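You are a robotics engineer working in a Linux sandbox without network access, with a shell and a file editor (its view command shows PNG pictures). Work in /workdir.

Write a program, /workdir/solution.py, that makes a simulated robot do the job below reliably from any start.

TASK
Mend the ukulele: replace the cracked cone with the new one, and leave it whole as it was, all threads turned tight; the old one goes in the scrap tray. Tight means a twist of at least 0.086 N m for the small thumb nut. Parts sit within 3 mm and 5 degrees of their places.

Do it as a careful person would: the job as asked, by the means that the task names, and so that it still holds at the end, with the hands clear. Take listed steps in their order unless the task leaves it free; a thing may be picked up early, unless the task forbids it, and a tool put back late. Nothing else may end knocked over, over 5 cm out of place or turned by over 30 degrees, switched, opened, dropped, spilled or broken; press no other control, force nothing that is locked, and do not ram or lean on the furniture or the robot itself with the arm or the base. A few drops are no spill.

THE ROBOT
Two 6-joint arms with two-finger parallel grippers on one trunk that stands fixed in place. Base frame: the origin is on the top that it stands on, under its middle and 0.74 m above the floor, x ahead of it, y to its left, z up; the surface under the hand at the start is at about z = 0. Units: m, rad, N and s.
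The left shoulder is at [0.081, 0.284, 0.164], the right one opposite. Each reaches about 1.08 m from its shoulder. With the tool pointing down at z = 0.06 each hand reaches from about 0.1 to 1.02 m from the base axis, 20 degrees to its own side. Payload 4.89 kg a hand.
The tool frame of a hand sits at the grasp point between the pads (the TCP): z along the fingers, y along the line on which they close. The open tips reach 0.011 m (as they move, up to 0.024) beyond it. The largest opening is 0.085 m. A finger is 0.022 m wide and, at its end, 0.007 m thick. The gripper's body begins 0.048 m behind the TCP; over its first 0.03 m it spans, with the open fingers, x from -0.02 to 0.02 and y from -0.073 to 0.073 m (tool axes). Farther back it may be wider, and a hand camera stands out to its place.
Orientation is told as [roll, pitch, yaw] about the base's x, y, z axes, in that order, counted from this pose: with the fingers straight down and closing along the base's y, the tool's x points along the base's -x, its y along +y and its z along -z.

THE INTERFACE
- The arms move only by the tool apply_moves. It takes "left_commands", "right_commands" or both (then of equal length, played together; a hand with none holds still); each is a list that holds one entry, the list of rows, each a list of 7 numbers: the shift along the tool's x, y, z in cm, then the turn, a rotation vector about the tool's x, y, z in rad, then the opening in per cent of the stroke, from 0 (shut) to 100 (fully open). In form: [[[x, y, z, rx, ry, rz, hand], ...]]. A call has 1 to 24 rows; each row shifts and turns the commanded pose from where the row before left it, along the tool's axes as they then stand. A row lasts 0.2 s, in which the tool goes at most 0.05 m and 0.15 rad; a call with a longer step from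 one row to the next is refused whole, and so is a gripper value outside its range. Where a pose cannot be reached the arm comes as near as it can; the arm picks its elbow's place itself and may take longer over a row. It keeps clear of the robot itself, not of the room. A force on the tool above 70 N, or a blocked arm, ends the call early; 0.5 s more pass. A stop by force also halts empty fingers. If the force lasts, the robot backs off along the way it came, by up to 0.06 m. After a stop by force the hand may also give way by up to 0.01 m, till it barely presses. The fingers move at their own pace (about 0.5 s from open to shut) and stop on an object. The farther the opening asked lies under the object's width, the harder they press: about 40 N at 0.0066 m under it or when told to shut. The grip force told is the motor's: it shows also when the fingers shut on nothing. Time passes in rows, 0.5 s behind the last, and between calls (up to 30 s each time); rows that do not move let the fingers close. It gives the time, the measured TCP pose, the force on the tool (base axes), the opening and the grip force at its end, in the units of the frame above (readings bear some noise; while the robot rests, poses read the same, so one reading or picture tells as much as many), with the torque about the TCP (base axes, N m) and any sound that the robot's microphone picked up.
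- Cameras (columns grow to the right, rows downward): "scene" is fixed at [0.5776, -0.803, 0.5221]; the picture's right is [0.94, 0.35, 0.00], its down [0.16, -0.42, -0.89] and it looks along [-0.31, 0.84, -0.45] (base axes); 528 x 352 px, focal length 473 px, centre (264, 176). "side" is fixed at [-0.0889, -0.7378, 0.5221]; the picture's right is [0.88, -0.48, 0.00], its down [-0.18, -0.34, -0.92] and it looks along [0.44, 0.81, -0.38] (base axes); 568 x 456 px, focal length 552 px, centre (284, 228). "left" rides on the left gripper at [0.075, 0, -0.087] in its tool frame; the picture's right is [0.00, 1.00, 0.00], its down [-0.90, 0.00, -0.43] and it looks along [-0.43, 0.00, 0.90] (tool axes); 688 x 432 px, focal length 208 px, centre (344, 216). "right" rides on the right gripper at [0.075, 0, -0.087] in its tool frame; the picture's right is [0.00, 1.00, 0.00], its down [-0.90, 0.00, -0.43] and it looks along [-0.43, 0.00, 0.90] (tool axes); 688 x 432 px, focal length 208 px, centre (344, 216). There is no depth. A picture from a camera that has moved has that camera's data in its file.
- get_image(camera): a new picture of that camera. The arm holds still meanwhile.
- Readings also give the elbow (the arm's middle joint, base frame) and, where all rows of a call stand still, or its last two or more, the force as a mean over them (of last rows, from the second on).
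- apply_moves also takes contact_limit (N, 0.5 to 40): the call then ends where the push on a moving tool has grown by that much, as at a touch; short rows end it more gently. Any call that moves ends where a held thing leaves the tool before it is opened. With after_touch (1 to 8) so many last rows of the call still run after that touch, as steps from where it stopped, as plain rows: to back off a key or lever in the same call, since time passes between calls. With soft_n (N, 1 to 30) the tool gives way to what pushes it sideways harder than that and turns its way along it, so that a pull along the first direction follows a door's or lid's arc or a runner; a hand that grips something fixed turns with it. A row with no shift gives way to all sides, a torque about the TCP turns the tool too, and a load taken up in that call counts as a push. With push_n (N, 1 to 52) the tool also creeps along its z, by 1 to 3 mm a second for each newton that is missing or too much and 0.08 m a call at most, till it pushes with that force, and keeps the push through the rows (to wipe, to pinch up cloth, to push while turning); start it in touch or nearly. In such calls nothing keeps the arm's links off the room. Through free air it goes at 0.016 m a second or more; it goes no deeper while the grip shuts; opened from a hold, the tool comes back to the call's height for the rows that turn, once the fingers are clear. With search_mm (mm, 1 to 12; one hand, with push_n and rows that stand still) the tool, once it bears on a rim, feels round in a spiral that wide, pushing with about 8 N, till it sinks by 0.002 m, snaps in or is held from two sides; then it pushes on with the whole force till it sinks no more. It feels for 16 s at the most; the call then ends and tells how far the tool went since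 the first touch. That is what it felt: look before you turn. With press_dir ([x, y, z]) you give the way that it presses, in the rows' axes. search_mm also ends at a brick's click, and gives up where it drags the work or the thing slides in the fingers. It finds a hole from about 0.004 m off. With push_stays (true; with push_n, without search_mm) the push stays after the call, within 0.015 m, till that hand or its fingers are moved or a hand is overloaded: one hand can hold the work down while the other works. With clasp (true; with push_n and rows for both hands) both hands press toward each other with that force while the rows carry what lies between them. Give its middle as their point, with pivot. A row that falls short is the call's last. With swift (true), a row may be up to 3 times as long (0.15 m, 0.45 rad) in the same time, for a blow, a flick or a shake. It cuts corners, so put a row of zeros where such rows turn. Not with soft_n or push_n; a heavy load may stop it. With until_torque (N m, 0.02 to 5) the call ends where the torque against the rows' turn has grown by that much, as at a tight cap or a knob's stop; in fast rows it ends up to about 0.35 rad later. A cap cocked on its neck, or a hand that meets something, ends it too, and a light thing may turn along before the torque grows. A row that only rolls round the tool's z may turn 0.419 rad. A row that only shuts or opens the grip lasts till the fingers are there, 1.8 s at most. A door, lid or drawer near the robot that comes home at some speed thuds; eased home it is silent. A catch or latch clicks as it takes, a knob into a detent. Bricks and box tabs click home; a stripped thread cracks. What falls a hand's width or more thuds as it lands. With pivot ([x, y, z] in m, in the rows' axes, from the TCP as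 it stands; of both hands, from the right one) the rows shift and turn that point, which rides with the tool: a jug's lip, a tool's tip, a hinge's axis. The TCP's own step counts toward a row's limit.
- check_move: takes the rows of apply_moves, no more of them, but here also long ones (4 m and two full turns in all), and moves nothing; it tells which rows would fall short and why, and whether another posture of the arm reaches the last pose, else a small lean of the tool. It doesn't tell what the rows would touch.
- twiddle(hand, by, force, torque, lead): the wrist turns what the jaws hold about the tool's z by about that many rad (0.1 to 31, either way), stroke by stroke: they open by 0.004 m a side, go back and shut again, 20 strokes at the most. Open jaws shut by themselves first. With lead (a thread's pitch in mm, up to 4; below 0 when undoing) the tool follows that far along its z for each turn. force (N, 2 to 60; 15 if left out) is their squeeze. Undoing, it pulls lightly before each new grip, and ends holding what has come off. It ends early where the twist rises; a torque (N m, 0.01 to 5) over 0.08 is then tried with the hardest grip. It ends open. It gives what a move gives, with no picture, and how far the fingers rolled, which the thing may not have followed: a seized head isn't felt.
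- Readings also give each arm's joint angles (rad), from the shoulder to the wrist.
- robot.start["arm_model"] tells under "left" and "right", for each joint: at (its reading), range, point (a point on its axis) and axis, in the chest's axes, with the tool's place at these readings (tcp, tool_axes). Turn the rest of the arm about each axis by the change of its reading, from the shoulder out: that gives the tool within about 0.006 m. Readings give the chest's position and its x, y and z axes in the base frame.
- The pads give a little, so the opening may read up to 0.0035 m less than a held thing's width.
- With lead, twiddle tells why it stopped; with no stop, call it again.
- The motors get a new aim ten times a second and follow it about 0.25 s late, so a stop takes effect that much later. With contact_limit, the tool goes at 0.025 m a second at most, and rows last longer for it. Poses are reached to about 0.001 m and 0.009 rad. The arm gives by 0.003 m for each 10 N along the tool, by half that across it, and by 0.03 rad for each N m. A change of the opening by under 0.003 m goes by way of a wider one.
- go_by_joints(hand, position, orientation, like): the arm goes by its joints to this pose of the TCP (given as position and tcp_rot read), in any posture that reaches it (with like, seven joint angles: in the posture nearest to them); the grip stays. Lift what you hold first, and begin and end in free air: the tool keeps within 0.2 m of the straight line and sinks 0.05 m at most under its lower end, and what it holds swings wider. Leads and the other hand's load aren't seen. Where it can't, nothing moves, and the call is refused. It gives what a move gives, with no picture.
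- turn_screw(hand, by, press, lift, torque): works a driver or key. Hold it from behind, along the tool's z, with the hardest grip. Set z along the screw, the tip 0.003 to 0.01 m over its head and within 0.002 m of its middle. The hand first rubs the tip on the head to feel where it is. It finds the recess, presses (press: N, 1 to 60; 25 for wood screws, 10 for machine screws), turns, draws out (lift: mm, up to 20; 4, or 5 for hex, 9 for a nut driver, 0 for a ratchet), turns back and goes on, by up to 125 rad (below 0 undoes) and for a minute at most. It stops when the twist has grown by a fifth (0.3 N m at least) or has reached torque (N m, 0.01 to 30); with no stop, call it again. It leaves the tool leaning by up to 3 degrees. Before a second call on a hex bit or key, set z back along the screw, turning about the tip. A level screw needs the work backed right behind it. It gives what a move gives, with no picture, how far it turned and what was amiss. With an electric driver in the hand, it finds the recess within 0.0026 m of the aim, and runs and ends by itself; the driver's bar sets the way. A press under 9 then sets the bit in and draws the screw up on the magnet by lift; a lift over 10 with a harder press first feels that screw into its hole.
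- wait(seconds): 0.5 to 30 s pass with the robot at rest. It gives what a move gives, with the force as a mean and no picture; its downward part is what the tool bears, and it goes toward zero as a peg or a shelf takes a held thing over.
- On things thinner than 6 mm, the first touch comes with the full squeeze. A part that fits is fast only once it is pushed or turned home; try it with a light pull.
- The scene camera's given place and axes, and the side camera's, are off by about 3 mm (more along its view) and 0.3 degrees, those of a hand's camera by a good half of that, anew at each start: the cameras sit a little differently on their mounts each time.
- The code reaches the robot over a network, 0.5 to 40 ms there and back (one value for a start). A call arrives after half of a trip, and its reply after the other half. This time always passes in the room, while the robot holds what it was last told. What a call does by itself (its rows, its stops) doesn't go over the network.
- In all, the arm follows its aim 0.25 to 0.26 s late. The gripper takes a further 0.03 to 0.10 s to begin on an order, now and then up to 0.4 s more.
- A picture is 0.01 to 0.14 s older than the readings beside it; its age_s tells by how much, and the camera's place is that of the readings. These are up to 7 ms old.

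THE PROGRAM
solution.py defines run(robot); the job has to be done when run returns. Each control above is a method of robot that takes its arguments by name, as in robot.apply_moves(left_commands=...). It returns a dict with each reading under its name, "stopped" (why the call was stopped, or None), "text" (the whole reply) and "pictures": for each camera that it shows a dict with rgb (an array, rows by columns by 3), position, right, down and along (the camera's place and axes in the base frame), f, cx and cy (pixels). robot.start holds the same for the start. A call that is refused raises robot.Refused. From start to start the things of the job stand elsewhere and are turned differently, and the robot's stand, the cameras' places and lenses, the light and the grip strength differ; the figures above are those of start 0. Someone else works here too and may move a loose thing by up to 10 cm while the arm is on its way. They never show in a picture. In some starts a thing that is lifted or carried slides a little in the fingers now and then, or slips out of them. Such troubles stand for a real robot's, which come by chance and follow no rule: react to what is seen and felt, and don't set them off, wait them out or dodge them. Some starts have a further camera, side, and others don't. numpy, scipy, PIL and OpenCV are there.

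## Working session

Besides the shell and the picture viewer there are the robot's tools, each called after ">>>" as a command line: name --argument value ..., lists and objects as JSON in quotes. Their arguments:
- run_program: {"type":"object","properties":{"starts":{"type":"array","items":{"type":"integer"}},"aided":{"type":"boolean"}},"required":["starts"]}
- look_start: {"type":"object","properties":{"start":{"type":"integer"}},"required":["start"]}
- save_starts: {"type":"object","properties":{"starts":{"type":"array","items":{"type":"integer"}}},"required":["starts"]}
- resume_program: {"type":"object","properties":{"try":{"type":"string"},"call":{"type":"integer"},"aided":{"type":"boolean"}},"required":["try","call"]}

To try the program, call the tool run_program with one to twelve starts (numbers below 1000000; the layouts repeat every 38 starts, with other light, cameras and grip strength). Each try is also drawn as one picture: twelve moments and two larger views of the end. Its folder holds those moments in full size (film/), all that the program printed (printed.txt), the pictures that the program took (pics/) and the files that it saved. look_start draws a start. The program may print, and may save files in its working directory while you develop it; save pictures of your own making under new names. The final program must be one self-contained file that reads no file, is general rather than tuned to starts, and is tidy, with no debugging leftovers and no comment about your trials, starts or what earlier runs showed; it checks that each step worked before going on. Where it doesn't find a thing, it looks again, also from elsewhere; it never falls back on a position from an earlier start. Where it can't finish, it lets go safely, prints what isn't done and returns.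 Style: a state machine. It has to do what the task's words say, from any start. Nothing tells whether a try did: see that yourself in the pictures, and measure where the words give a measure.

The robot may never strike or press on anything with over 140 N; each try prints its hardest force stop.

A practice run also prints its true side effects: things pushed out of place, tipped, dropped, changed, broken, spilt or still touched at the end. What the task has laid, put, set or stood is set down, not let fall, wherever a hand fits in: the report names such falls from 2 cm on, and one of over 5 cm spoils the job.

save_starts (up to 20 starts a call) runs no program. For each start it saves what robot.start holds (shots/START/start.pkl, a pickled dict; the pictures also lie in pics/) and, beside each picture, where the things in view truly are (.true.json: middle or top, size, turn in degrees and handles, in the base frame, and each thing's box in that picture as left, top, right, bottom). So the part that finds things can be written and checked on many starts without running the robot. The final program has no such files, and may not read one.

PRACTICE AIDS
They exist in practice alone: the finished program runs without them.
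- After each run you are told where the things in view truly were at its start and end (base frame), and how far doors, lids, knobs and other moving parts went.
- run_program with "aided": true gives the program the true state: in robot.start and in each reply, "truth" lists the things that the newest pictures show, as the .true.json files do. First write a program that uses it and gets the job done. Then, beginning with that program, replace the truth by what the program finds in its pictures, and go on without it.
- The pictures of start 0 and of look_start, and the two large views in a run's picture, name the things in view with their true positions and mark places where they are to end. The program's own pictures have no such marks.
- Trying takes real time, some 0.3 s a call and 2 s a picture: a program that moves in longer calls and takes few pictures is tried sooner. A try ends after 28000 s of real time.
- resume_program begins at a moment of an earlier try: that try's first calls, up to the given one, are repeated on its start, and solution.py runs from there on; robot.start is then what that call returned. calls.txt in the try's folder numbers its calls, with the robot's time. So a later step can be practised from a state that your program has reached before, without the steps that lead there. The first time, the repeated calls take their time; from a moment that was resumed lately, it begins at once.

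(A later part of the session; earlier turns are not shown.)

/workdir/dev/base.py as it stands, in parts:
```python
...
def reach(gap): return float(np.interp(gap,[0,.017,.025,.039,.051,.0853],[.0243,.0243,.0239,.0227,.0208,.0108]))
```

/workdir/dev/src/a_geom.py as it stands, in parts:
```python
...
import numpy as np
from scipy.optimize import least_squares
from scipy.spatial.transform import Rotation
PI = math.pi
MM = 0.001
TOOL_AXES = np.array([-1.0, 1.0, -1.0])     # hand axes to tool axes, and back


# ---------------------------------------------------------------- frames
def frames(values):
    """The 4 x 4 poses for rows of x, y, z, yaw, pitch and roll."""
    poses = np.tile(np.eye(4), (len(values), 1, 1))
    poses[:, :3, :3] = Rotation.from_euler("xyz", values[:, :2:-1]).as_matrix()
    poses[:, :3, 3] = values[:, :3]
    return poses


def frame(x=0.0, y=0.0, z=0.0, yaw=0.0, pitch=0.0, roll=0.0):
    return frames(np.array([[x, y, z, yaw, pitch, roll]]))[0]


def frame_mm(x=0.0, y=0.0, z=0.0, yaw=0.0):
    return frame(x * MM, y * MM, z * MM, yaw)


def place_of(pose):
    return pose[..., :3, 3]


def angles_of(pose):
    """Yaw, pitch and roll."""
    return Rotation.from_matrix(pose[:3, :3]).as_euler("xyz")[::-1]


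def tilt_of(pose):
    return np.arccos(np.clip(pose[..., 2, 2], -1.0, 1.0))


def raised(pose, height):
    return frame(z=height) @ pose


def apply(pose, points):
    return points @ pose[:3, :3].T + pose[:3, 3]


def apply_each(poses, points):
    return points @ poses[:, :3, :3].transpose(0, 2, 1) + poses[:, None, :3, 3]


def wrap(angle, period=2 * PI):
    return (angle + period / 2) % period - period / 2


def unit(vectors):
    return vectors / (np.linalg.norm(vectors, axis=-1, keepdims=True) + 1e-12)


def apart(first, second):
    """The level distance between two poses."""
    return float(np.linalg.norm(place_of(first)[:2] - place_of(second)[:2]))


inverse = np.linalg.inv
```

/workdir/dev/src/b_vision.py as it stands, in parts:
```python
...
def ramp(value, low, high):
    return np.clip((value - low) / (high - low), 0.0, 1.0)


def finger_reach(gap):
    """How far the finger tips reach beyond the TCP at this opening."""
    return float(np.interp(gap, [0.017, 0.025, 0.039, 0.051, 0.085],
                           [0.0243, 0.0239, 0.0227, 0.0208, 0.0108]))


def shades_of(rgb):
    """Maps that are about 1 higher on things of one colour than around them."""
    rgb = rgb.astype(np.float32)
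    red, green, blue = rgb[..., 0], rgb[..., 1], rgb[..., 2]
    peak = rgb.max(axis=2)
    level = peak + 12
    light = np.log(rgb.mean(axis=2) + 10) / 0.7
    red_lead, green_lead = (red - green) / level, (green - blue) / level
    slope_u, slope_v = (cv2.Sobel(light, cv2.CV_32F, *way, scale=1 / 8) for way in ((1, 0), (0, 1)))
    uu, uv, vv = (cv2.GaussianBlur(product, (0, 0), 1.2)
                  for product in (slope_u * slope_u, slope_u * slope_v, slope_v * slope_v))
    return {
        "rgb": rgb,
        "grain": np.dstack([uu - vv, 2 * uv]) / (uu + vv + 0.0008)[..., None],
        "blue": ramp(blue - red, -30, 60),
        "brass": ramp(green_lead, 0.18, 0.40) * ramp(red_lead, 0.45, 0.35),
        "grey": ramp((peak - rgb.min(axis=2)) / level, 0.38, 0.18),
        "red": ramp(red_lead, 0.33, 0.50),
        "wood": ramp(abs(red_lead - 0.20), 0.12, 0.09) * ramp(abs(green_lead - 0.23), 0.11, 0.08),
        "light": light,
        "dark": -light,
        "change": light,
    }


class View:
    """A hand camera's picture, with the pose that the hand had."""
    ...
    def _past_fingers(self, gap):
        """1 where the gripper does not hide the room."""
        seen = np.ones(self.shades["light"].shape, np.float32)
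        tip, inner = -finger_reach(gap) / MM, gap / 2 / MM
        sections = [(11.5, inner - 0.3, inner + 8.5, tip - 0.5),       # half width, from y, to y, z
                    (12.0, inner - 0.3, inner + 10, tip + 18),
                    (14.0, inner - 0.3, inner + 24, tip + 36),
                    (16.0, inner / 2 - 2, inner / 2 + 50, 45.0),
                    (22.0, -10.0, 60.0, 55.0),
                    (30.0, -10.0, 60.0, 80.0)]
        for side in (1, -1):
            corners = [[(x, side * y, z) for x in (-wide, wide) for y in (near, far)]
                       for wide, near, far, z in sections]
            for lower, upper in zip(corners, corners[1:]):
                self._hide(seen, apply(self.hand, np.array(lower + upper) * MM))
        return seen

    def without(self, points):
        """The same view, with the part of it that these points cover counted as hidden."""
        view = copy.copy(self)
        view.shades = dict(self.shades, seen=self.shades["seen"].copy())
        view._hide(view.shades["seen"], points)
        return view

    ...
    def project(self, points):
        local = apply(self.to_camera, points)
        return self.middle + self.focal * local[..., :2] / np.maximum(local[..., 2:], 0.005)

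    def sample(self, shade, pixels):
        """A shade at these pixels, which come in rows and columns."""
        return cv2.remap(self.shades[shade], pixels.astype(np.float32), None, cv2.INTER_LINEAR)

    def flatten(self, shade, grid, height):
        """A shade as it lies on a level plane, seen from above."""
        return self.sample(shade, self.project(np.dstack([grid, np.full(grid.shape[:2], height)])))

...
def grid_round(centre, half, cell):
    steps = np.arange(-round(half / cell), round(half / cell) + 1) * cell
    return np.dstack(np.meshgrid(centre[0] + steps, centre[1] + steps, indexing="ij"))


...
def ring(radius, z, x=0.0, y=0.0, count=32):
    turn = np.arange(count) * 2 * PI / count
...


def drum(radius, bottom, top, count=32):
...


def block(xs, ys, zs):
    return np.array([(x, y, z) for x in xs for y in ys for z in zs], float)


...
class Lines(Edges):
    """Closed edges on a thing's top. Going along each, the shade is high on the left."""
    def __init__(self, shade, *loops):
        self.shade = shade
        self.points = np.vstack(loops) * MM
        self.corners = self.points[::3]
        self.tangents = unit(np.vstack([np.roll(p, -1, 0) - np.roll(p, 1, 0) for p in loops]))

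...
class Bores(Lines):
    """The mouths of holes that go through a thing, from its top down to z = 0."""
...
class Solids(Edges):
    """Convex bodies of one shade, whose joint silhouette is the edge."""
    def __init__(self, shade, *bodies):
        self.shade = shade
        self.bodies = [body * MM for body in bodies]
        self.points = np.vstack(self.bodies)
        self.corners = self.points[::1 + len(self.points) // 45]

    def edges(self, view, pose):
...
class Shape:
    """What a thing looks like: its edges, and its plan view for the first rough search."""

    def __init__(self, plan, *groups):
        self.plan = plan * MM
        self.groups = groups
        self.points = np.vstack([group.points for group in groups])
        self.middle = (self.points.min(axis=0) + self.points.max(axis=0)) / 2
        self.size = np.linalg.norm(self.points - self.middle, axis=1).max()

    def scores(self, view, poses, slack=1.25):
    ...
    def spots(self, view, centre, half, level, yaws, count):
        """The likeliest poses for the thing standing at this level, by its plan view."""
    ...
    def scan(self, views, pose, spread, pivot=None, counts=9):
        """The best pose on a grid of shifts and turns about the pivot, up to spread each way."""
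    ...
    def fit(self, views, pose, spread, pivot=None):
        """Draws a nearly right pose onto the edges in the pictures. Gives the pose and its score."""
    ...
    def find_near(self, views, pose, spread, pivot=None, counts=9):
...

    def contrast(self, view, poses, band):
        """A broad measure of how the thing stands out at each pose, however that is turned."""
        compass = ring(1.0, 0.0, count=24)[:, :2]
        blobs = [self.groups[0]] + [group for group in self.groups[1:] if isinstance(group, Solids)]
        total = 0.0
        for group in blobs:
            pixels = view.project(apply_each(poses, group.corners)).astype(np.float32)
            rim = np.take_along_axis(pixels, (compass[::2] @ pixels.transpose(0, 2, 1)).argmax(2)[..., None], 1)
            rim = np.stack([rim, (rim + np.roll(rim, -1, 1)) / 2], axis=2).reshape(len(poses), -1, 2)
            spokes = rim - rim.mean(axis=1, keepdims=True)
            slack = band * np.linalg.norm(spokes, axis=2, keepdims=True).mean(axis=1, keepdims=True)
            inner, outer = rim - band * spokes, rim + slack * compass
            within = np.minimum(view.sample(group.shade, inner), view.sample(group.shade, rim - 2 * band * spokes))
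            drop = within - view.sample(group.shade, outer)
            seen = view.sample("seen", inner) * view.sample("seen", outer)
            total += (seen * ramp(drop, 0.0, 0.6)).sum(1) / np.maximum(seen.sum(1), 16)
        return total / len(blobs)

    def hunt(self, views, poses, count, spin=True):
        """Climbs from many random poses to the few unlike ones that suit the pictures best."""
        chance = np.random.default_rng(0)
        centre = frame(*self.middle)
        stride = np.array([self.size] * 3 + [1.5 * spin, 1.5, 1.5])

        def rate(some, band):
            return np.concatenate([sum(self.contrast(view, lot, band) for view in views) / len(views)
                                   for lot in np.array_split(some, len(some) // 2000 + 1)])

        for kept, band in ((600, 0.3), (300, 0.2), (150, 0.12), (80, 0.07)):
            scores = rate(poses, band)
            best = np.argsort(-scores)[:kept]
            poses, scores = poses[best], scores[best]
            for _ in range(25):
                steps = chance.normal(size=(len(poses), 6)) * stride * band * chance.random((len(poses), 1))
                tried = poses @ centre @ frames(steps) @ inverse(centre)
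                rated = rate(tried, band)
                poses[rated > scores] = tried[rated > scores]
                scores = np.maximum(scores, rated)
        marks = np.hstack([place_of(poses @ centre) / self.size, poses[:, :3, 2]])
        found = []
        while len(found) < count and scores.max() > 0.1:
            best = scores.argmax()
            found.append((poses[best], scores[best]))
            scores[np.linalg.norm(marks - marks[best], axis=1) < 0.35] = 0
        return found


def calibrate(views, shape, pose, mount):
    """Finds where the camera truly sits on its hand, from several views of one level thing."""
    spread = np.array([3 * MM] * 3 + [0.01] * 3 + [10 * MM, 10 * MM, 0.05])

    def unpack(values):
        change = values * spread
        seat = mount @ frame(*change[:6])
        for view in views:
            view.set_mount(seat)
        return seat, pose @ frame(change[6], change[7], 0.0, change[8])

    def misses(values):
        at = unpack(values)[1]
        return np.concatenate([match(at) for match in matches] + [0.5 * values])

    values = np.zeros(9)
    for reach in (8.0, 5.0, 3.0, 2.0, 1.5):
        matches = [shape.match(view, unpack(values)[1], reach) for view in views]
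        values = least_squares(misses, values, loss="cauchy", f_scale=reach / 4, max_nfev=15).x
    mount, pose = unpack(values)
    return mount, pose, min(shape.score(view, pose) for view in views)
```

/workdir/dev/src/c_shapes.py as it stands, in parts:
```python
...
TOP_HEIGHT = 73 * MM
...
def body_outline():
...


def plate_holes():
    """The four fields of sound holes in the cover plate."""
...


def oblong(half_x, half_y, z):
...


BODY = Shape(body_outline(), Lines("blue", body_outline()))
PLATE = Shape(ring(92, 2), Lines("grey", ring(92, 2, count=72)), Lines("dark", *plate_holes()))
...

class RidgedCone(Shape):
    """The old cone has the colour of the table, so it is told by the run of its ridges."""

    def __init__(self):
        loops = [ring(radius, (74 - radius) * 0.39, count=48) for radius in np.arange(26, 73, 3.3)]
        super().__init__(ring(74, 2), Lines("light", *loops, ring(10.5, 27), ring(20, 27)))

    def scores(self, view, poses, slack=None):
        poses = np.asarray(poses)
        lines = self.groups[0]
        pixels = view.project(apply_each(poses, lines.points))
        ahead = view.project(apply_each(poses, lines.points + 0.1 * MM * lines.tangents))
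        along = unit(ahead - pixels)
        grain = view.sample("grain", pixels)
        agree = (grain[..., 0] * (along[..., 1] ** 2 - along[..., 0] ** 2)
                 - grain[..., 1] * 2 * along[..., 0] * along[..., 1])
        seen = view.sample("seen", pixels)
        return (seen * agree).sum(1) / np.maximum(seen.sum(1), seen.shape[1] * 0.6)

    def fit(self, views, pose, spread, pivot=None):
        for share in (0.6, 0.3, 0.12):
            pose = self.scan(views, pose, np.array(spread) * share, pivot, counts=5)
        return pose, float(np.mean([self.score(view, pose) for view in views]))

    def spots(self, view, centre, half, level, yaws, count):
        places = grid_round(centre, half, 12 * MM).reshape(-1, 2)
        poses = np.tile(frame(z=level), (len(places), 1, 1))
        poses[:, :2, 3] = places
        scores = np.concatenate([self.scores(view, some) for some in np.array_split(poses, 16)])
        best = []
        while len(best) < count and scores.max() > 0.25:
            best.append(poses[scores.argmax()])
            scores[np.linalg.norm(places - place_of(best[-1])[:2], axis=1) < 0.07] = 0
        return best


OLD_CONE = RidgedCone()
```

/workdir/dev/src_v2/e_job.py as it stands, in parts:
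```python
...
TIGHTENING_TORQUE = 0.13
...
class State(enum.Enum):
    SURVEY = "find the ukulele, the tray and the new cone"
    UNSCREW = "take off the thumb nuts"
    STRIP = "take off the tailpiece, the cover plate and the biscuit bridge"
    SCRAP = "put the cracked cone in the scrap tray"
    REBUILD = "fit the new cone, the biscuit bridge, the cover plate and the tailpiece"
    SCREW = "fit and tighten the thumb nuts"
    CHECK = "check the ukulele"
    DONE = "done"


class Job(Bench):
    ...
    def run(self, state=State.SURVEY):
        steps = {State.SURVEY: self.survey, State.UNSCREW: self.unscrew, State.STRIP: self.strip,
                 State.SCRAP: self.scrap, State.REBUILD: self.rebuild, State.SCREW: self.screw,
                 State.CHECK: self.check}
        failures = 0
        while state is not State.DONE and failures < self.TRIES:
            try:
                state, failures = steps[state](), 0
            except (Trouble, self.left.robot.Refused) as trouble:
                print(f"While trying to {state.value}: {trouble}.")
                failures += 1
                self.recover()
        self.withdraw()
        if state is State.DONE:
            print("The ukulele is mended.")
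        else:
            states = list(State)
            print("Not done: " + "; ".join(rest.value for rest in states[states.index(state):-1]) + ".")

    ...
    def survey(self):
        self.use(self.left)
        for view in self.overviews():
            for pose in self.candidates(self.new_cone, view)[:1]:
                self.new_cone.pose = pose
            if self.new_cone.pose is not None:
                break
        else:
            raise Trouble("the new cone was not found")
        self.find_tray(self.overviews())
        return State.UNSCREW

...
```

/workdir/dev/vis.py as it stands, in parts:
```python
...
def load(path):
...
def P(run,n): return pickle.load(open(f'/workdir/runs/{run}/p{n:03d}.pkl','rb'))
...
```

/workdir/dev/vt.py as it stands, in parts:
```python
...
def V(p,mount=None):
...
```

```bash
cd /workdir; grep -h "twiddle" runs/011_start0/log.txt | cut -c1-170 | head -14; python - <<'E'
p='dev/src/a_geom.py';s=open(p).read()
s=s.replace('''TOOL_AXES = np.array([-1.0, 1.0, -1.0])     # hand axes to tool axes, and back
''','''TOOL_AXES = np.array([-1.0, 1.0, -1.0])     # hand axes to tool axes, and back
LEVEL = np.array([MM, MM, 0, 0.01, 0, 0])   # the ways in which a thing that stands level can be off
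''')
s=s.replace('''inverse = np.linalg.inv
''','''def thinned(points, count):
    return points[::max(1, len(points) // count)]


inverse = np.linalg.inv
''')
open(p,'w').write(s)

p='dev/src/b_vision.py';s=open(p).read()
a=s.index('def finger_reach');b=s.index('def shades_of')
s=s[:a]+'''def finger_reach(gap):
    """How far the finger tips reach beyond the TCP at this opening."""
    return float(np.interp(gap, [0.017, 0.025, 0.039, 0.051, 0.085],
                           [0.0243, 0.0239, 0.0227, 0.0208, 0.0108]))


def finger_sections(gap):
    """Cuts through one half of the gripper from its tip up: half width, from y, to y and z in mm."""
    tip, inner = -finger_reach(gap) / MM, gap / 2 / MM
    return np.array([(11.5, inner - 0.3, inner + 8.5, tip - 0.5),
                     (12.0, inner - 0.3, inner + 10, tip + 18),
                     (14.0, inner - 0.3, inner + 24, tip + 36),
                     (16.0, inner / 2 - 2, inner / 2 + 50, 45.0),
                     (22.0, -10.0, 60.0, 55.0),
                     (30.0, -10.0, 60.0, 80.0)])


'''+s[b:]
a=s.index('        tip, inner = -finger_reach(gap) / MM, gap / 2 / MM\n        sections');b=s.index('        for side in (1, -1):')
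s=s[:a]+s[b:].replace('for wide, near, far, z in sections]','for wide, near, far, z in finger_sections(gap)]',1)
s=s.replace('''    def __init__(self, plan, *groups):
        self.plan = plan * MM
        self.groups = groups
''','''    def __init__(self, *groups, plan=None):
        self.groups = groups
        self.plan = plan if plan is None else plan * MM
''').replace('"""What a thing looks like: its edges, and its plan view for the first rough search."""','"""What a thing looks like: its edges, and its plan view if it is searched for on a plane."""')
s=s.replace('''        self.middle = (self.points.min(axis=0) + self.points.max(axis=0)) / 2
        self.size = np.linalg.norm(self.points - self.middle, axis=1).max()
''','''        self.centre = frame(*(self.points.min(axis=0) + self.points.max(axis=0)) / 2)
        self.size = np.linalg.norm(self.points - place_of(self.centre), axis=1).max()
''')
s=s.replace("        self.corners = self.points[::3]\n","").replace("        self.corners = self.points[::1 + len(self.points) // 45]\n","")
s=s.replace("group.corners","thinned(group.points, 32)")
a=s.index('    def hunt(');b=s.index('def calibrate')
s=s[:a]+'''    def hunt(self, views, poses, doubt, spin):
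        """Climbs from many random poses to those that suit the pictures best. Gives them in order."""
        chance = np.random.default_rng(0)
        stride = np.array([self.size] * 3 + [1.5 * spin, 1.5, 1.5])

        def rate(some, band):
            return np.concatenate([np.mean([self.contrast(view, lot, band) for view in views], axis=0) - doubt(lot)
                                   for lot in np.array_split(some, len(some) // 2000 + 1)])

        for kept, band in ((600, 0.3), (400, 0.2), (250, 0.12), (150, 0.07)):
            scores = rate(poses, band)
            best = np.argsort(-scores)[:kept]
            poses, scores = poses[best], scores[best]
            for _ in range(25):
                steps = chance.normal(size=(len(poses), 6)) * stride * band * chance.random((len(poses), 1))
                tried = poses @ self.centre @ frames(steps) @ inverse(self.centre)
                rated = rate(tried, band)
                poses[rated > scores] = tried[rated > scores]
                scores = np.maximum(scores, rated)
        order = np.argsort(-scores)
        return poses[order[scores[order] > 0.15]]

    def unlike(self, poses, count, turns_count):
        """The first few of these poses that differ from each other in place, or else in tilt."""
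        marks = np.hstack([place_of(poses @ self.centre) / self.size / (1 if turns_count else 4),
                           poses[:, :3, 2] * turns_count, poses[:, :3, 1] * turns_count * (self.size > 0.02)])
        chosen, left = [], np.ones(len(poses), bool)
        while len(chosen) < count and left.any():
            chosen.append(poses[left.argmax()])
            left &= np.linalg.norm(marks - marks[left.argmax()], axis=1) > 0.35
        return chosen


'''+s[b:]
open(p,'w').write(s)

p='dev/src/c_shapes.py';s=open(p).read()
a=s.index('BODY = Shape(')
s=s[:a]+'''class RidgedCone(Shape):
    """A cone may have the colour of what lies round it, so it is told by the run of its ridges."""

    def __init__(self):
        super().__init__(Lines("change", ring(74, 1, count=64)), Lines("change", ring(20, 27), ring(10.5, 27)))
        self.ridges = Lines("light", *(ring(radius, (74 - radius) * 0.39, count=25) for radius in range(26, 73, 5)))

    def contrast(self, view, poses, band=None):
        pixels = view.project(apply_each(poses, self.ridges.points))
        ahead = view.project(apply_each(poses, self.ridges.points + 0.1 * MM * self.ridges.tangents))
        along = unit(ahead - pixels)
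        grain = view.sample("grain", pixels)
        agree = (grain[..., 0] * (along[..., 1] ** 2 - along[..., 0] ** 2)
                 - grain[..., 1] * 2 * along[..., 0] * along[..., 1])
        seen = view.sample("seen", pixels)
        return 1.25 * (seen * agree).sum(1) / np.maximum(seen.sum(1), seen.shape[1] * 0.6)

    def scores(self, view, poses, slack=1.25):
        return (super().scores(view, poses, slack) + self.contrast(view, np.asarray(poses))) / 2


BODY = Shape(Lines("blue", body_outline()), plan=body_outline())
TRAY = Shape(Solids("red", block((-89, 89), (-89, 89), (0, 35))), plan=oblong(90, 90, 25))
BRIGHT_CONE = Shape(Solids("grey", np.vstack([drum(74, 0, 1.9, count=64), ring(20, 27)])), plan=ring(74, 2))
CONE = RidgedCone()
PLATE = Shape(Lines("grey", ring(92, 2, count=72)), Lines("dark", *plate_holes()))
NUT = Shape(Solids("brass", drum(8.7, 6, 14.8), drum(5.8, 0, 6)), Bores("dark", ring(2.3, 14.8, count=24)))
TAILPIECE = Shape(Solids("brass", block((-17, 17), (-25, 25), (0, 3)), block((-17, 17), (-25, -18), (0, 11.4))),
                  Bores("dark", ring(2.4, 3, count=12), ring(2.1, 3, y=19, count=12)))
BISCUIT = Shape(Solids("dark", drum(20, 6, 13.5)), Solids("light", block((-17.8, 17.8), (-2, 2), (13.5, 21.5))))


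# ---------------------------------------------------------------- room and bulk

def spaced(start, end, step=1.0):
    return np.linspace(start, end, math.ceil(np.linalg.norm(np.subtract(end, start)) / step) + 1)


def lathed(*profile):
    """Points on the surface that a profile of radii and heights sweeps round z."""
    return np.vstack([ring(radius, z, count=math.ceil(2 * PI * radius) + 1)
                      for start, end in zip(profile, profile[1:]) for radius, z in spaced(start, end)])


def slab(xs, ys, zs, step=1.0):
    return block(spaced(*xs, step), spaced(*ys, step), spaced(*zs, step))


def hand_bulk(gap):
    """Points on the fingers, the gripper, the camera and the wrist."""
    sections = finger_sections(gap)
    cuts = np.vstack([spaced(lower, upper, 9.0) for lower, upper in zip(sections, sections[1:])])
    half = np.vstack([block(np.linspace(-wide, wide, 5), (near, far), [z]) for wide, near, far, z in cuts])
    camera = slab((-97, -27), (-25, 25), (72, 72), 14.0)
    wrist = [ring(48, z, count=10) for z in (110, 170, 230)]
    return np.vstack([half, half * [1, -1, 1], camera, *wrist]) * MM


class Relief:
    """A map of how high the things on the table reach."""

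    CELL = 1.5 * MM
    CORNER = np.array([-0.15, -0.55])

    def __init__(self, heights=None):
        self.heights = np.zeros((640, 800), np.float32) if heights is None else heights

    def _cells(self, points):
        cells = np.round((points[..., :2] - self.CORNER) / self.CELL).astype(np.int32)
        return np.clip(cells, 0, np.array(self.heights.shape, np.int32) - 1)

    def paint(self, pose, outline):
        """Sets the height within a level outline that is given in mm."""
        corners = apply(pose, outline * MM)
        cv2.fillPoly(self.heights, [self._cells(corners)[:, ::-1].copy()], float(corners[0, 2]))

    def add(self, points):
        np.maximum.at(self.heights, tuple(self._cells(points).T), points[:, 2].astype(np.float32))

    def grown(self, reach):
        """The same map with everything wider by this much, or narrower if that is below 0."""
        size = 2 * round(abs(reach) / self.CELL) + 1
        disc = cv2.getStructuringElement(cv2.MORPH_ELLIPSE, (size, size))
        return Relief((cv2.dilate if reach > 0 else cv2.erode)(self.heights, disc))

    def under(self, points):
        cells = self._cells(points)
        return self.heights[cells[..., 0], cells[..., 1]]

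    def clearance(self, poses, bulk):
        """For each pose of a thing, by how much it could sink before it touches."""
        lots = (apply_each(lot, bulk) for lot in np.array_split(poses, len(poses) * len(bulk) // 500000 + 1))
        return np.concatenate([(points[..., 2] - self.under(points)).min(axis=1) for points in lots])


def bare_relief(body, tray):
    """The table with the ukulele's body in its cradle, the scrap tray and the leaflet."""
    relief = Relief()
    sunk = -TOP_HEIGHT / MM
    relief.paint(body @ frame_mm(y=-60), oblong(120, 187, sunk + 6))
    for x, y in block((-89, 89), (100, -86, -205), [0])[:, :2]:
        relief.paint(body, ring(11, sunk + 45, x, y))
    relief.paint(body, (body_outline() + [0, 50, 0]) * [1.025, 1.02, 0] - [0, 50, 0])
    relief.paint(body, ring(75.5, -28, count=72))
    relief.paint(body @ frame_mm(y=-380), oblong(25, 244, 7))
    for x, y, top in ((0, 84, 14), (0, 103, 8), (66, -52, 11), (-66, -52, 11)):
        relief.paint(body, ring(2.2, top, x, y))
    if tray is not None:
        relief.paint(tray, oblong(91, 91, 35))
        relief.paint(tray, oblong(85, 85, 4))
    # The leaflet leans away behind the ukulele, on the right of the tray.
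    end = (body[1, 3] + 0.17 if tray is None else tray[1, 3] - 0.115) / MM
    for rise in range(10, 280, 10):
        front = body[0, 3] / MM + 134 + rise * 0.6
        relief.paint(frame_mm(front + 300, end - 500), oblong(300, 500, rise))
    return relief
'''
open(p,'w').write(s)
E
cat > dev/src/d_arm.py <<'E'


# ---------------------------------------------------------------- the arms

HIGH = 0.40     # a height of the hand that clears everything on the table


class Trouble(Exception):
    """A step did not work out; it may be tried again."""


class Arm:
    """One arm with its gripper and its hand camera."""

    STROKE = 0.085
    REST_ROUTES = {     # bearing from the arm's foot, distance from it, height and yaw of the hand
        "left": [(-0.7, 0.34, 0.62, -0.3), (-1.2, 0.29, 0.66, -0.8), (-1.7, 0.28, 0.66, -1.2)],
        "right": [(-0.2, 0.36, 0.60, 0.0), (-0.85, 0.28, 0.66, -1.3)],
    }

    def __init__(self, robot, side):
        self.robot, self.side = robot, side
        self.read(robot.start)
        self.opening = self.STROKE
        self.mid_yaw = -0.9 if side == "left" else 0.9      # the middle of the wrist's range
        self.easy_yaw = 0.0 if side == "left" else PI / 2   # the yaw at which it likes to work
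        self.resting = False
        self.calibrated = False
        self.hurried = False        # whether the last move was fast enough to leave a sway
        self.foot = np.add(robot.start["chest position"], robot.start["arm_model"][side]["point"][0])[:2]
        picture = robot.start["pictures"][side]
        camera = np.eye(4)
        camera[:3] = np.stack([picture[key] for key in ("right", "down", "along", "position")], axis=1)
        self.mount = inverse(self.pose) @ camera

    def read(self, reply):
        roll, pitch, yaw = reply[self.side + "_tcp_rot"]
        joints = reply[self.side + "_joint angles"]
        wound = (joints[6] - joints[0]) * (1 if self.side == "left" else -1)
        self.values = np.array([*reply[self.side + "_position"], wound + wrap(yaw - wound), pitch, roll])
        self.pose = frame(*self.values)
        self.gap = reply[self.side + "_finger_gap"]
        return reply

    def look(self):
        if self.hurried:
            self._stand()
        picture = self.robot.get_image(camera=self.side)["pictures"][self.side]
        return View(picture, self.pose, self.mount, self.gap)

    def values_of(self, pose):
        """A pose's x, y, z, yaw, pitch and roll, with the wrist wound the way that has room."""
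        yaw, pitch, roll = angles_of(pose)
        about = self.values[3] if abs(wrap(yaw - self.values[3])) < 0.4 else self.mid_yaw
        return np.array([*place_of(pose), about + wrap(yaw - about), pitch, roll])

    def _row(self, start, end):
        change = inverse(start) @ end
        turn = Rotation.from_matrix(change[:3, :3]).as_rotvec()
        row = [*(place_of(change) * TOOL_AXES * 100), *(turn * TOOL_AXES), self.opening / self.STROKE * 100]
        return [float(value) for value in row]

    def _rows(self, way, step, turn=0.14):
        """Even rows from where the hand is through the given values."""
        way = np.vstack([self.values, way])
        legs = np.diff(way, axis=0)
        lengths = np.maximum(np.linalg.norm(legs[:, :3], axis=1) / step, abs(legs[:, 3:]).sum(1) / turn)
        run = np.cumsum([0.0, *(lengths + 1e-9)])
        marks = np.linspace(0, run[-1], math.ceil(run[-1]) + 1)
        poses = frames(np.stack([np.interp(marks, run, column) for column in way.T], axis=1))
        return [self._row(first, second) for first, second in zip(poses, poses[1:])]

    def _play(self, rows, **options):
        """Runs the rows. Tells whether a touch that was asked for ended them."""
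        self.hurried = np.linalg.norm(rows[-1][:3]) > 0.6 or np.linalg.norm(rows[-1][3:6]) > 0.03
        for first in range(0, len(rows), 24):
            commands = {self.side + "_commands": [rows[first:first + 24]]}
            stopped = self.read(self.robot.apply_moves(**commands, **options))["stopped"]
            if stopped and "left the tool" in stopped:
                raise Trouble("the part left the fingers")
            if stopped and not options:
                raise Trouble("the arm was stopped on its way")
            if stopped:
                return True
        return False

    def _stand(self, count=1, **options):
        return self._play([self._row(self.pose, self.pose)] * count, **options)

    def misses(self, target):
        """The distance and the angle by which the hand is off a pose."""
        change = inverse(target) @ self.pose
        return np.linalg.norm(place_of(change)), Rotation.from_matrix(change[:3, :3]).magnitude()

    def reaches(self, target):
        """Whether the arm can get to a pose by way of a point over it."""
        rows = self._rows([self.values_of(raised(target, 0.05)), self.values_of(target)], 0.1, 0.45)
        return not any("fall short" in key for key in self.robot.check_move(**{self.side + "_commands": [rows]}))

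    def follow(self, way, step, **options):
        """Goes through the given values, and makes sure that it has come to the last."""
        if self._play(self._rows(way, step), **options):
            raise Trouble(f"something is in the way of the {self.side} hand")
        distance, angle = self.misses(frame(*way[-1]))
        if distance > 0.012 or angle > 0.08:
            raise Trouble(f"the {self.side} arm cannot get there")

    def move(self, target, step=0.04, **options):
        self.follow([self.values_of(target)], step, **options)

    def settle(self, target, within=0.35 * MM):
        """Works off the small error that friction leaves after a move."""
        for _ in range(10):
            distance, angle = self.misses(target)
            if apart(self.pose, target) < within and distance < 3 * within and angle < 20 * within:
                break
            share = 1.0 if distance > 2 * MM else 0.7
            self._play(self._rows([self.values + share * (self.values_of(target) - self.values)], 0.02))

    def feel_to(self, target, force=3.0, step=MM):
        """Goes slowly toward a pose. Tells whether it touched something."""
        return self._play(self._rows([self.values_of(target)], step), contact_limit=force)

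    def back_off(self, distance):
        self.move(self.pose @ frame(z=distance), 0.01)

    def wriggle(self, width_mm):
        """Presses a held part lightly and feels round for the hole or stud under it."""
        self._stand(2, push_n=5, search_mm=width_mm)

    def open_to(self, width):
        width = min(width, self.STROKE)
        if width != self.opening:
            self.opening = width
            self._stand()

    def shut(self):
        self.opening = 0.0
        self._stand(2)

    def twiddle(self, turn, force, torque):
        """Turns a nut at a steady height, tightening if turn is above 0. Gives why it stopped and how far it went."""
        reply = self.read(self.robot.twiddle(hand=self.side, by=turn, force=force, torque=torque,
                                             lead=math.copysign(0.05, turn)))
        stopped = reply["stopped"] or ""
        self.opening = 0.0 if "come off" in stopped else self.gap
        return stopped, abs(reply.get("fingers rolled", 0.0))

    def rise_to(self, height, step=0.04):
        if self.pose[2, 3] < height - 2 * MM:
            self.move(raised(self.pose, height - self.pose[2, 3]), step)

    def _rest_route(self):
        return [frame(*(self.foot + far * np.array([math.cos(bearing), math.sin(bearing)])), height, yaw)
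                for bearing, far, height, yaw in self.REST_ROUTES[self.side]]

    def rest(self):
        """Folds the arm up, out of the other one's way."""
        if not self.resting:
            self.rise_to(HIGH)
            for pose in self._rest_route():
                self.move(pose)
            self.resting = True

    def wake(self, over):
        """Brings the hand high over a place."""
        if self.resting:
            for pose in self._rest_route()[-2::-1]:
                self.move(pose)
            self.resting = False
        self.rise_to(HIGH)
        self.move(frame(over[0], over[1], HIGH))
E
grep -h "rolled" runs/011_start0/log.txt | head -0; grep -m3 -h "rolled" runs/011_start0/calls.txt | cut -c1-300
```

```text
[115 c49] twiddle -25 30 0.3000 -> . <307.0 63.8 114.1|110.1 -0.2 0.0> F[-0.3, 0.0, -0.2] gap27.7 rolled -14.486 T[0.01, 0.01, -0.03]
[185 c50] twiddle -25 30 0.3000 -> . <306.1 64.2 115.5|110.0 0.2 0.4> F[0.6, -0.4, 0.4] gap27.7 rolled -15.708 T[0.03, 0.02, 0.0]
[226 c51] twiddle -25 30 0.3000 -> . <305.6 64.4 120.7|110.1 0.5 0.0> F[0.0, -0.3, 0.4] gap18.0 rolled -9.425 T[0.02, -0.01, -0.02]
[329 c83] twiddle -25 30 0.3000 -> . <372.0 -70.7 106.4|109.4 0.2 -0.6> F[-0.5, -0.2, -0.2] gap27.6 rolled -17.628 T[0.01, 0.02, 0.02]
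[399 c84] twiddle -25 30 0.3000 -> . <371.9 -69.9 107.8|109.1 -0.1 0.0> F[-0.7, -0.1, 0.0] gap27.6 rolled -15.708 T[0.01, 0.02, 0.02]
[442 c85] twiddle -25 30 0.3000 -> . <371.6 -70.0 114.7|109.0 0.1 0.2> F[0.4, 0.5, 0.2] gap18.0 rolled -9.425 T[-0.01, 0.02, 0.0]
[542 c116] twiddle -25 30 0.3000 -> . <239.5 -72.7 105.7|100.1 0.5 0.2> F[-0.4, 0.4, -0.5] gap27.6 rolled -17.453 T[-0.04, -0.01, -0.01]
[611 c117] twiddle -25 30 0.3000 -> . <238.4 -70.9 106.8|100.0 1.0 -0.4> F[0.6, 0.3, 0.2] gap27.6 rolled -15.708 T[-0.02, -0.03, 0.03]
[640 c118] twiddle -25 30 0.3000 -> . <238.9 -72.0 112.5|99.7 0.8 -0.6> F[0.6, -0.3, 1.0] gap18.1 rolled -6.283 T[0.01, 0.03, 0.03]
[1162 c545] twiddle 20 15 0.1300 -> . <239.2 -70.9 105.9|149.3 0.1 -0.4> F[-0.4, -0.2, 0.6] gap27.6 rolled 19.373 T[0.01, 0.01, 0.05]
[1252 c560] twiddle 25 15 0.1300 -> . <239.0 -69.3 100.9|-127.6 -0.1 -0.2> F[0.4, -0.1, -0.5] gap26.1 rolled 18.518 T[0.0, 0.01, -0.01]
[1341 c595] twiddle 20 15 0.1300 -> . <370.9 -68.3 105.7|160.2 0.5 -0.1> F[0.3, -0.5, 0.7] gap27.6 rolled 19.199 T[0.03, -0.01, -0.01]
[1428 c607] twiddle 25 15 0.1300 -> . <371.5 -68.1 103.3|-131.0 0.0 -0.2> F[0.3, -0.2, -0.6] gap26.6 rolled 18.343 T[0.01, -0.04, 0.03]
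[1458 c619] twiddle 25 15 0.1300 -> . <371.1 -68.3 105.4|-8.3 -0.1 0.1> F[-1.3, 0.0, -0.7] gap27.9 rolled 0.017 T[-0.01, -0.01, -0.01]
```

```bash
cd /workdir; rm dev/src/e_job.py; sed -i 's/\[a-e\]_/[a-h]_/' dev/mk.sh; sed -i 's/\[a-c\]_/[a-h]_/' dev/vt.py
cat > dev/src/e_parts.py <<'E'


# ---------------------------------------------------------------- the parts

LEANS = (-0.68, 0.9)        # how far the hand may lean: with its camera down, and with it up
ELBOW_ROOM = 12 * MM        # by which the fingers open wider than what they take


class Part:
    """A piece of the ukulele and what is known of it. Lengths are given in mm."""

    def __init__(self, name, shape, bulk, seat, grasp, width, headroom,
                 period=None, shelf=None, search=0, pinches=()):
        self.name, self.shape = name, shape
        self.bulk = np.random.default_rng(0).permutation(bulk) * MM
        self.seat = frame_mm(*seat)                 # its place in the ukulele's frame
        self.shelf = shelf and frame_mm(*shelf)     # where it waits on the ukulele's top, if it is small
        self.grasp = frame_mm(*grasp)               # the hand's pose in its own frame
        self.width = width * MM                     # between the pads
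        self.headroom = headroom * MM               # the lift that frees it from its seat
        self.period = period                        # the turn after which it is the same; None if round
        self.search = search                        # how far to feel round for its seat
        self.pinches = pinches                      # other holds: width, line of closing, line of contact
        self.entry = self.seat                      # where it comes to bear when it is put in
        self.pose = None                            # where it was last
        self.held = None                            # its pose in the hand's frame
        self.astray = False                         # whether it may have fallen or tipped since
        self.done = False                           # whether the present stage is through with it

    @property
    def small(self):
        return self.shelf is not None

    def freedom(self, spread_mm):
        return LEVEL * spread_mm * [1, 1, 1, self.period is not None, 1, 1]

    def stands_at(self, place, within, turn=PI):
        """Whether it was last seen upright at this place, and turned the same way."""
        off = wrap(angles_of(self.pose)[0] - angles_of(place)[0], self.period) if self.period else 0.0
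        return (apart(self.pose, place) < within and abs(self.pose[2, 3] - place[2, 3]) < 2.5 * MM
                and tilt_of(self.pose) < 0.05 and abs(off) <= turn)

    def true_grips(self, pose, yaw):
        """The hand's poses from which it can be put straight into the ukulele."""
        if self.period is None:
            turns = yaw - angles_of(pose)[0] + np.arange(24) * PI / 12
        else:
            turns = (0.0, PI)
        return np.array([pose @ self.grasp @ frame(yaw=turn) for turn in turns])

    def pinch_grips(self, pinch, chance):
        """Random poses of the hand that squeeze it across, however it lies, and how well each covers it."""
        width, closing, contacts = pinch[0] * MM, pinch[1], pinch[2] * MM
        count, reach = 5000, finger_reach(width)
        up = unit(np.column_stack([chance.uniform(-1.3, 1.3, (count, 2)), np.ones(count)])) @ self.pose[:3, :3]
        across = unit(np.cross([0, 0, 1], up)) if closing is None else np.tile(closing, (count, 1))
        across = across * chance.choice([-1, 1], (count, 1))
        up = unit(up - (up * across).sum(1, keepdims=True) * across)
        along = np.cross(across, up)
        grips = np.tile(np.eye(4), (count, 1, 1))
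        grips[:, :3, :3] = np.stack([along, across, up], axis=2)
        grips[:, :3, 3] = (chance.choice(contacts, count) + along * chance.uniform(-9, 9, (count, 1)) * MM
                           + up * (reach - chance.uniform(1, 9, (count, 1)) * MM))
        touch = apply_each(inverse(grips), contacts)
        covered = ((abs(touch[..., 0]) < 9.5 * MM) & (touch[..., 2] > MM - reach)).sum(1)
        keep = (covered >= 4) & (tilt_of(self.pose @ grips) < LEANS[1])
        return grips[keep], covered[keep]

    def righting(self, helds):
        """For ways of holding it: the hand's pitch that brings it nearest to upright, and the tilt that is left."""
        tilts = np.arctan2(helds[..., 0, 2], helds[..., 2, 2])
        pitches = np.clip(-tilts, *LEANS)
        return pitches, abs(tilts + pitches)


class Nut(Part):
    """A thumb nut. The heights of its grips are those of the TCP over its foot."""

    TURNS = 30      # the least turn, in rad, from the start of its thread to its seat

    def __init__(self, name, seat, shelf, carrying, turning):
        bulk = lathed((3.5, 0), (6, 0), (6, 6), (9, 6), (9, 15), (3.5, 15))
        super().__init__(name, NUT, bulk, seat, (0, 0, carrying), 18, headroom=6, shelf=shelf, search=2.5,
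                         pinches=[(18, None, spaced((0, 0, 6.5), (0, 0, 14.5)))])
        self.entry = raised(self.seat, 4 * MM)
        self.turning = frame_mm(z=turning)
        self.threaded = True
        self.turned = 0.0


def ukulele_parts():
    nuts = [Nut("near nut", (-66, -52, 2), (-60, -108), 27.3, 27.3),
            Nut("tail nut", (0, 84, 5), (-36, -108), 30.0, 34.0),
            Nut("far nut", (66, -52, 2), (-12, -108), 27.3, 27.3)]
    tailpiece = Part(
        "tailpiece", TAILPIECE, np.vstack([slab((-17, 17), (-25, 25), (0, 3)), slab((-17, 17), (-25, -18), (3, 11.4))]),
        (0, 84, 2), (0, -15, 23.3, -PI / 2), 34, headroom=14, period=2 * PI, shelf=(56, -150), search=3,
        pinches=[(34, [1, 0, 0], np.vstack([spaced((0, -24, 1.5), (0, 24, 1.5)), spaced((0, -21, 3), (0, -21, 11))])),
                 (50, [0, 1, 0], spaced((-16, 0, 1.5), (16, 0, 1.5)))])
    strap = [slab(xs, (-8, 8), zs) for xs, zs in (((-50, 50), (27, 27)), ((-50, -50), (2, 27)), ((50, 50), (2, 27)))]
    plate = Part("cover plate", PLATE, np.vstack([lathed((24, 2), (92, 2), (92, 0), (88, 0)), *strap]),
                 (0, 0, 0), (0, 0, 42.3), 16, headroom=17, period=2 * PI, search=3)
    biscuit = Part(
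        "biscuit bridge", BISCUIT,
        np.vstack([lathed((0, 0), (10, 0), (10, 6), (20, 6), (20, 13.5), (0, 13.5)), slab((-18, 18), (-2, 2), (14, 22))]),
        (0, 0, -7), (0, 0, 39.2), 4, headroom=9, period=PI, shelf=(24, -104), search=3,
        pinches=[(40, None, spaced((0, 0, 6.5), (0, 0, 13)))])
    cone = lathed((74, 0), (74, 2), (20, 21), (20, 27), (10.5, 27), (10.5, 21), (0, 21))
    old_cone, new_cone = (Part(name, CONE, cone, (0, 0, -28), (0, 0, 43.6), 40, headroom=31)
                          for name in ("cracked cone", "new cone"))
    return nuts, tailpiece, plate, biscuit, old_cone, new_cone
E
cat > dev/src/f_bench.py <<'E'


# ---------------------------------------------------------------- finding things

class Bench:
    """Moves the hands about over the table and finds the things on it."""

    AHEAD = (0.35, 0.0)     # the middle of the work space
    VANTAGES = [(0.38, 0.02), (0.36, 0.30), (0.52, 0.30), (0.34, -0.16)]

    def __init__(self, robot):
        self.left, self.right = Arm(robot, "left"), Arm(robot, "right")
        self.arm = None             # the arm at work
        self.load = None            # the part in its hand
        self.body = None            # the ukulele's pose
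        self.tray = None
        self.margin = 8 * MM        # by which a load clears what it passes over
        self.chance = np.random.default_rng(0)
        self.nuts, self.tailpiece, self.plate, self.biscuit, self.old_cone, self.new_cone = ukulele_parts()
        self.parts = [*self.nuts, self.tailpiece, self.plate, self.biscuit, self.old_cone, self.new_cone]

    # ---- moving about

    def use(self, arm):
        if self.arm is not arm:
            other = self.right if arm is self.left else self.left
            arm.rise_to(HIGH)
            other.rest()
            arm.wake(self.AHEAD if self.body is None else place_of(self.body))
            self.arm = arm
        if not arm.calibrated:
            self.calibrate()

    def use_arm_for(self, pose):
        """The left arm does the work, except close by its own foot."""
        self.use(self.right if np.linalg.norm(place_of(pose)[:2] - self.left.foot) < 0.275 else self.left)

    def relief(self, without=None):
        relief = bare_relief(self.body, self.tray)
        for part in self.parts:
            if part.pose is not None and part is not without and part is not self.load:
                relief.add(apply(part.pose, part.bulk))
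        return relief

    def way_to(self, target):
        """Values for the hand that lead over everything to a point over the target.

        An empty hand takes the shortest way, a load the one on which it is lowest over flat ground.
        """
        arm, part, relief = self.arm, self.load, self.relief()
        bulk = apply(part.held, part.bulk) if part else np.zeros((0, 3))
        hand = hand_bulk(arm.gap)
        margin = self.margin if part else 20 * MM
        roof = Relief(np.maximum(relief.grown(0.7 * margin).heights, 37 * MM))
        start, end = arm.values, arm.values_of(target)
        share = np.linspace(0, 1, 40)[:, None]
        aside = np.array([start[1] - end[1], end[0] - start[0], 0, 0, 0, 0]) * share * (1 - share)
        bends = sorted(np.linspace(-2, 2, 9), key=abs)
        ways = [start + share * (end - start) + aside * (first + share * (second - first))
                for first in bends for second in bends]

        def lifted(way, points):
            room = roof.clearance(frames(way), points)
            heights = way[:, 2] + np.maximum(margin - minimum_filter1d(room, 3), 0)
            heights = np.minimum(np.maximum.accumulate(heights), np.maximum.accumulate(heights[::-1])[::-1])
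            return np.column_stack([way[:, :2], heights, way[:, 3:]])

        floor = relief.grown(-20 * MM)
        coarse = np.vstack([thinned(hand, 200), bulk[:300]])
        foot = -bulk[:, 2].min() if part else 0.0

        def cost(way):
            way = lifted(way, coarse)
            if part:
                fall = way[1:, 2] - foot - floor.under(way[1:]) + 5 * MM
                return np.linalg.norm(np.diff(way[:, :2], axis=0), axis=1) @ fall ** 2
            return np.linalg.norm(np.diff(np.vstack([start, way, end])[:, :3], axis=0), axis=1).sum()

        return lifted(min(ways, key=cost), np.vstack([hand, bulk]))

    def go_to(self, target):
        """Takes the empty hand to a pose from above."""
        arm = self.arm
        if apart(arm.pose, target) > 12 * MM or arm.misses(target)[1] > 0.2:
            way = self.way_to(target)
            arm.rise_to(way[0, 2], 0.02)
            arm.follow(way, 0.025)
        arm.move(target, 5 * MM, contact_limit=6)

    def overviews(self):
        """Pictures from where the left hand's camera looks straight down on much of the table."""
        for x, y in self.VANTAGES:
            self.left.open_to(Arm.STROKE)
            self.left.rise_to(0.35)
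            self.left.move(frame(x, y, 0.35, 0.0, 0.44))
            yield self.left.look()

    def views_round(self, place, height):
        """Pictures of a place from four sides, with the hand at least this high over it."""
        self.use_arm_for(frame(*place))
        arm, views = self.arm, []
        arm.open_to(Arm.STROKE)
        roof = self.relief().grown(10 * MM)
        for turn in (-0.75, -0.25, 0.25, 0.75):
            hand = frame(*place[:2], max(place[2] + height, TOP_HEIGHT + 0.05), arm.mid_yaw + turn * PI)
            hand = raised(hand, max(0.0, 15 * MM - roof.clearance(hand[None], hand_bulk(Arm.STROKE))[0]))
            if arm.reaches(hand):
                self.go_to(hand)
                views.append(arm.look())
        return views

    # ---- the ukulele, the tray and the table

    def find_body(self):
        for view in self.overviews():
            for guess in BODY.spots(view, place_of(view.hand), 0.35, TOP_HEIGHT, np.arange(48) * PI / 24, 2):
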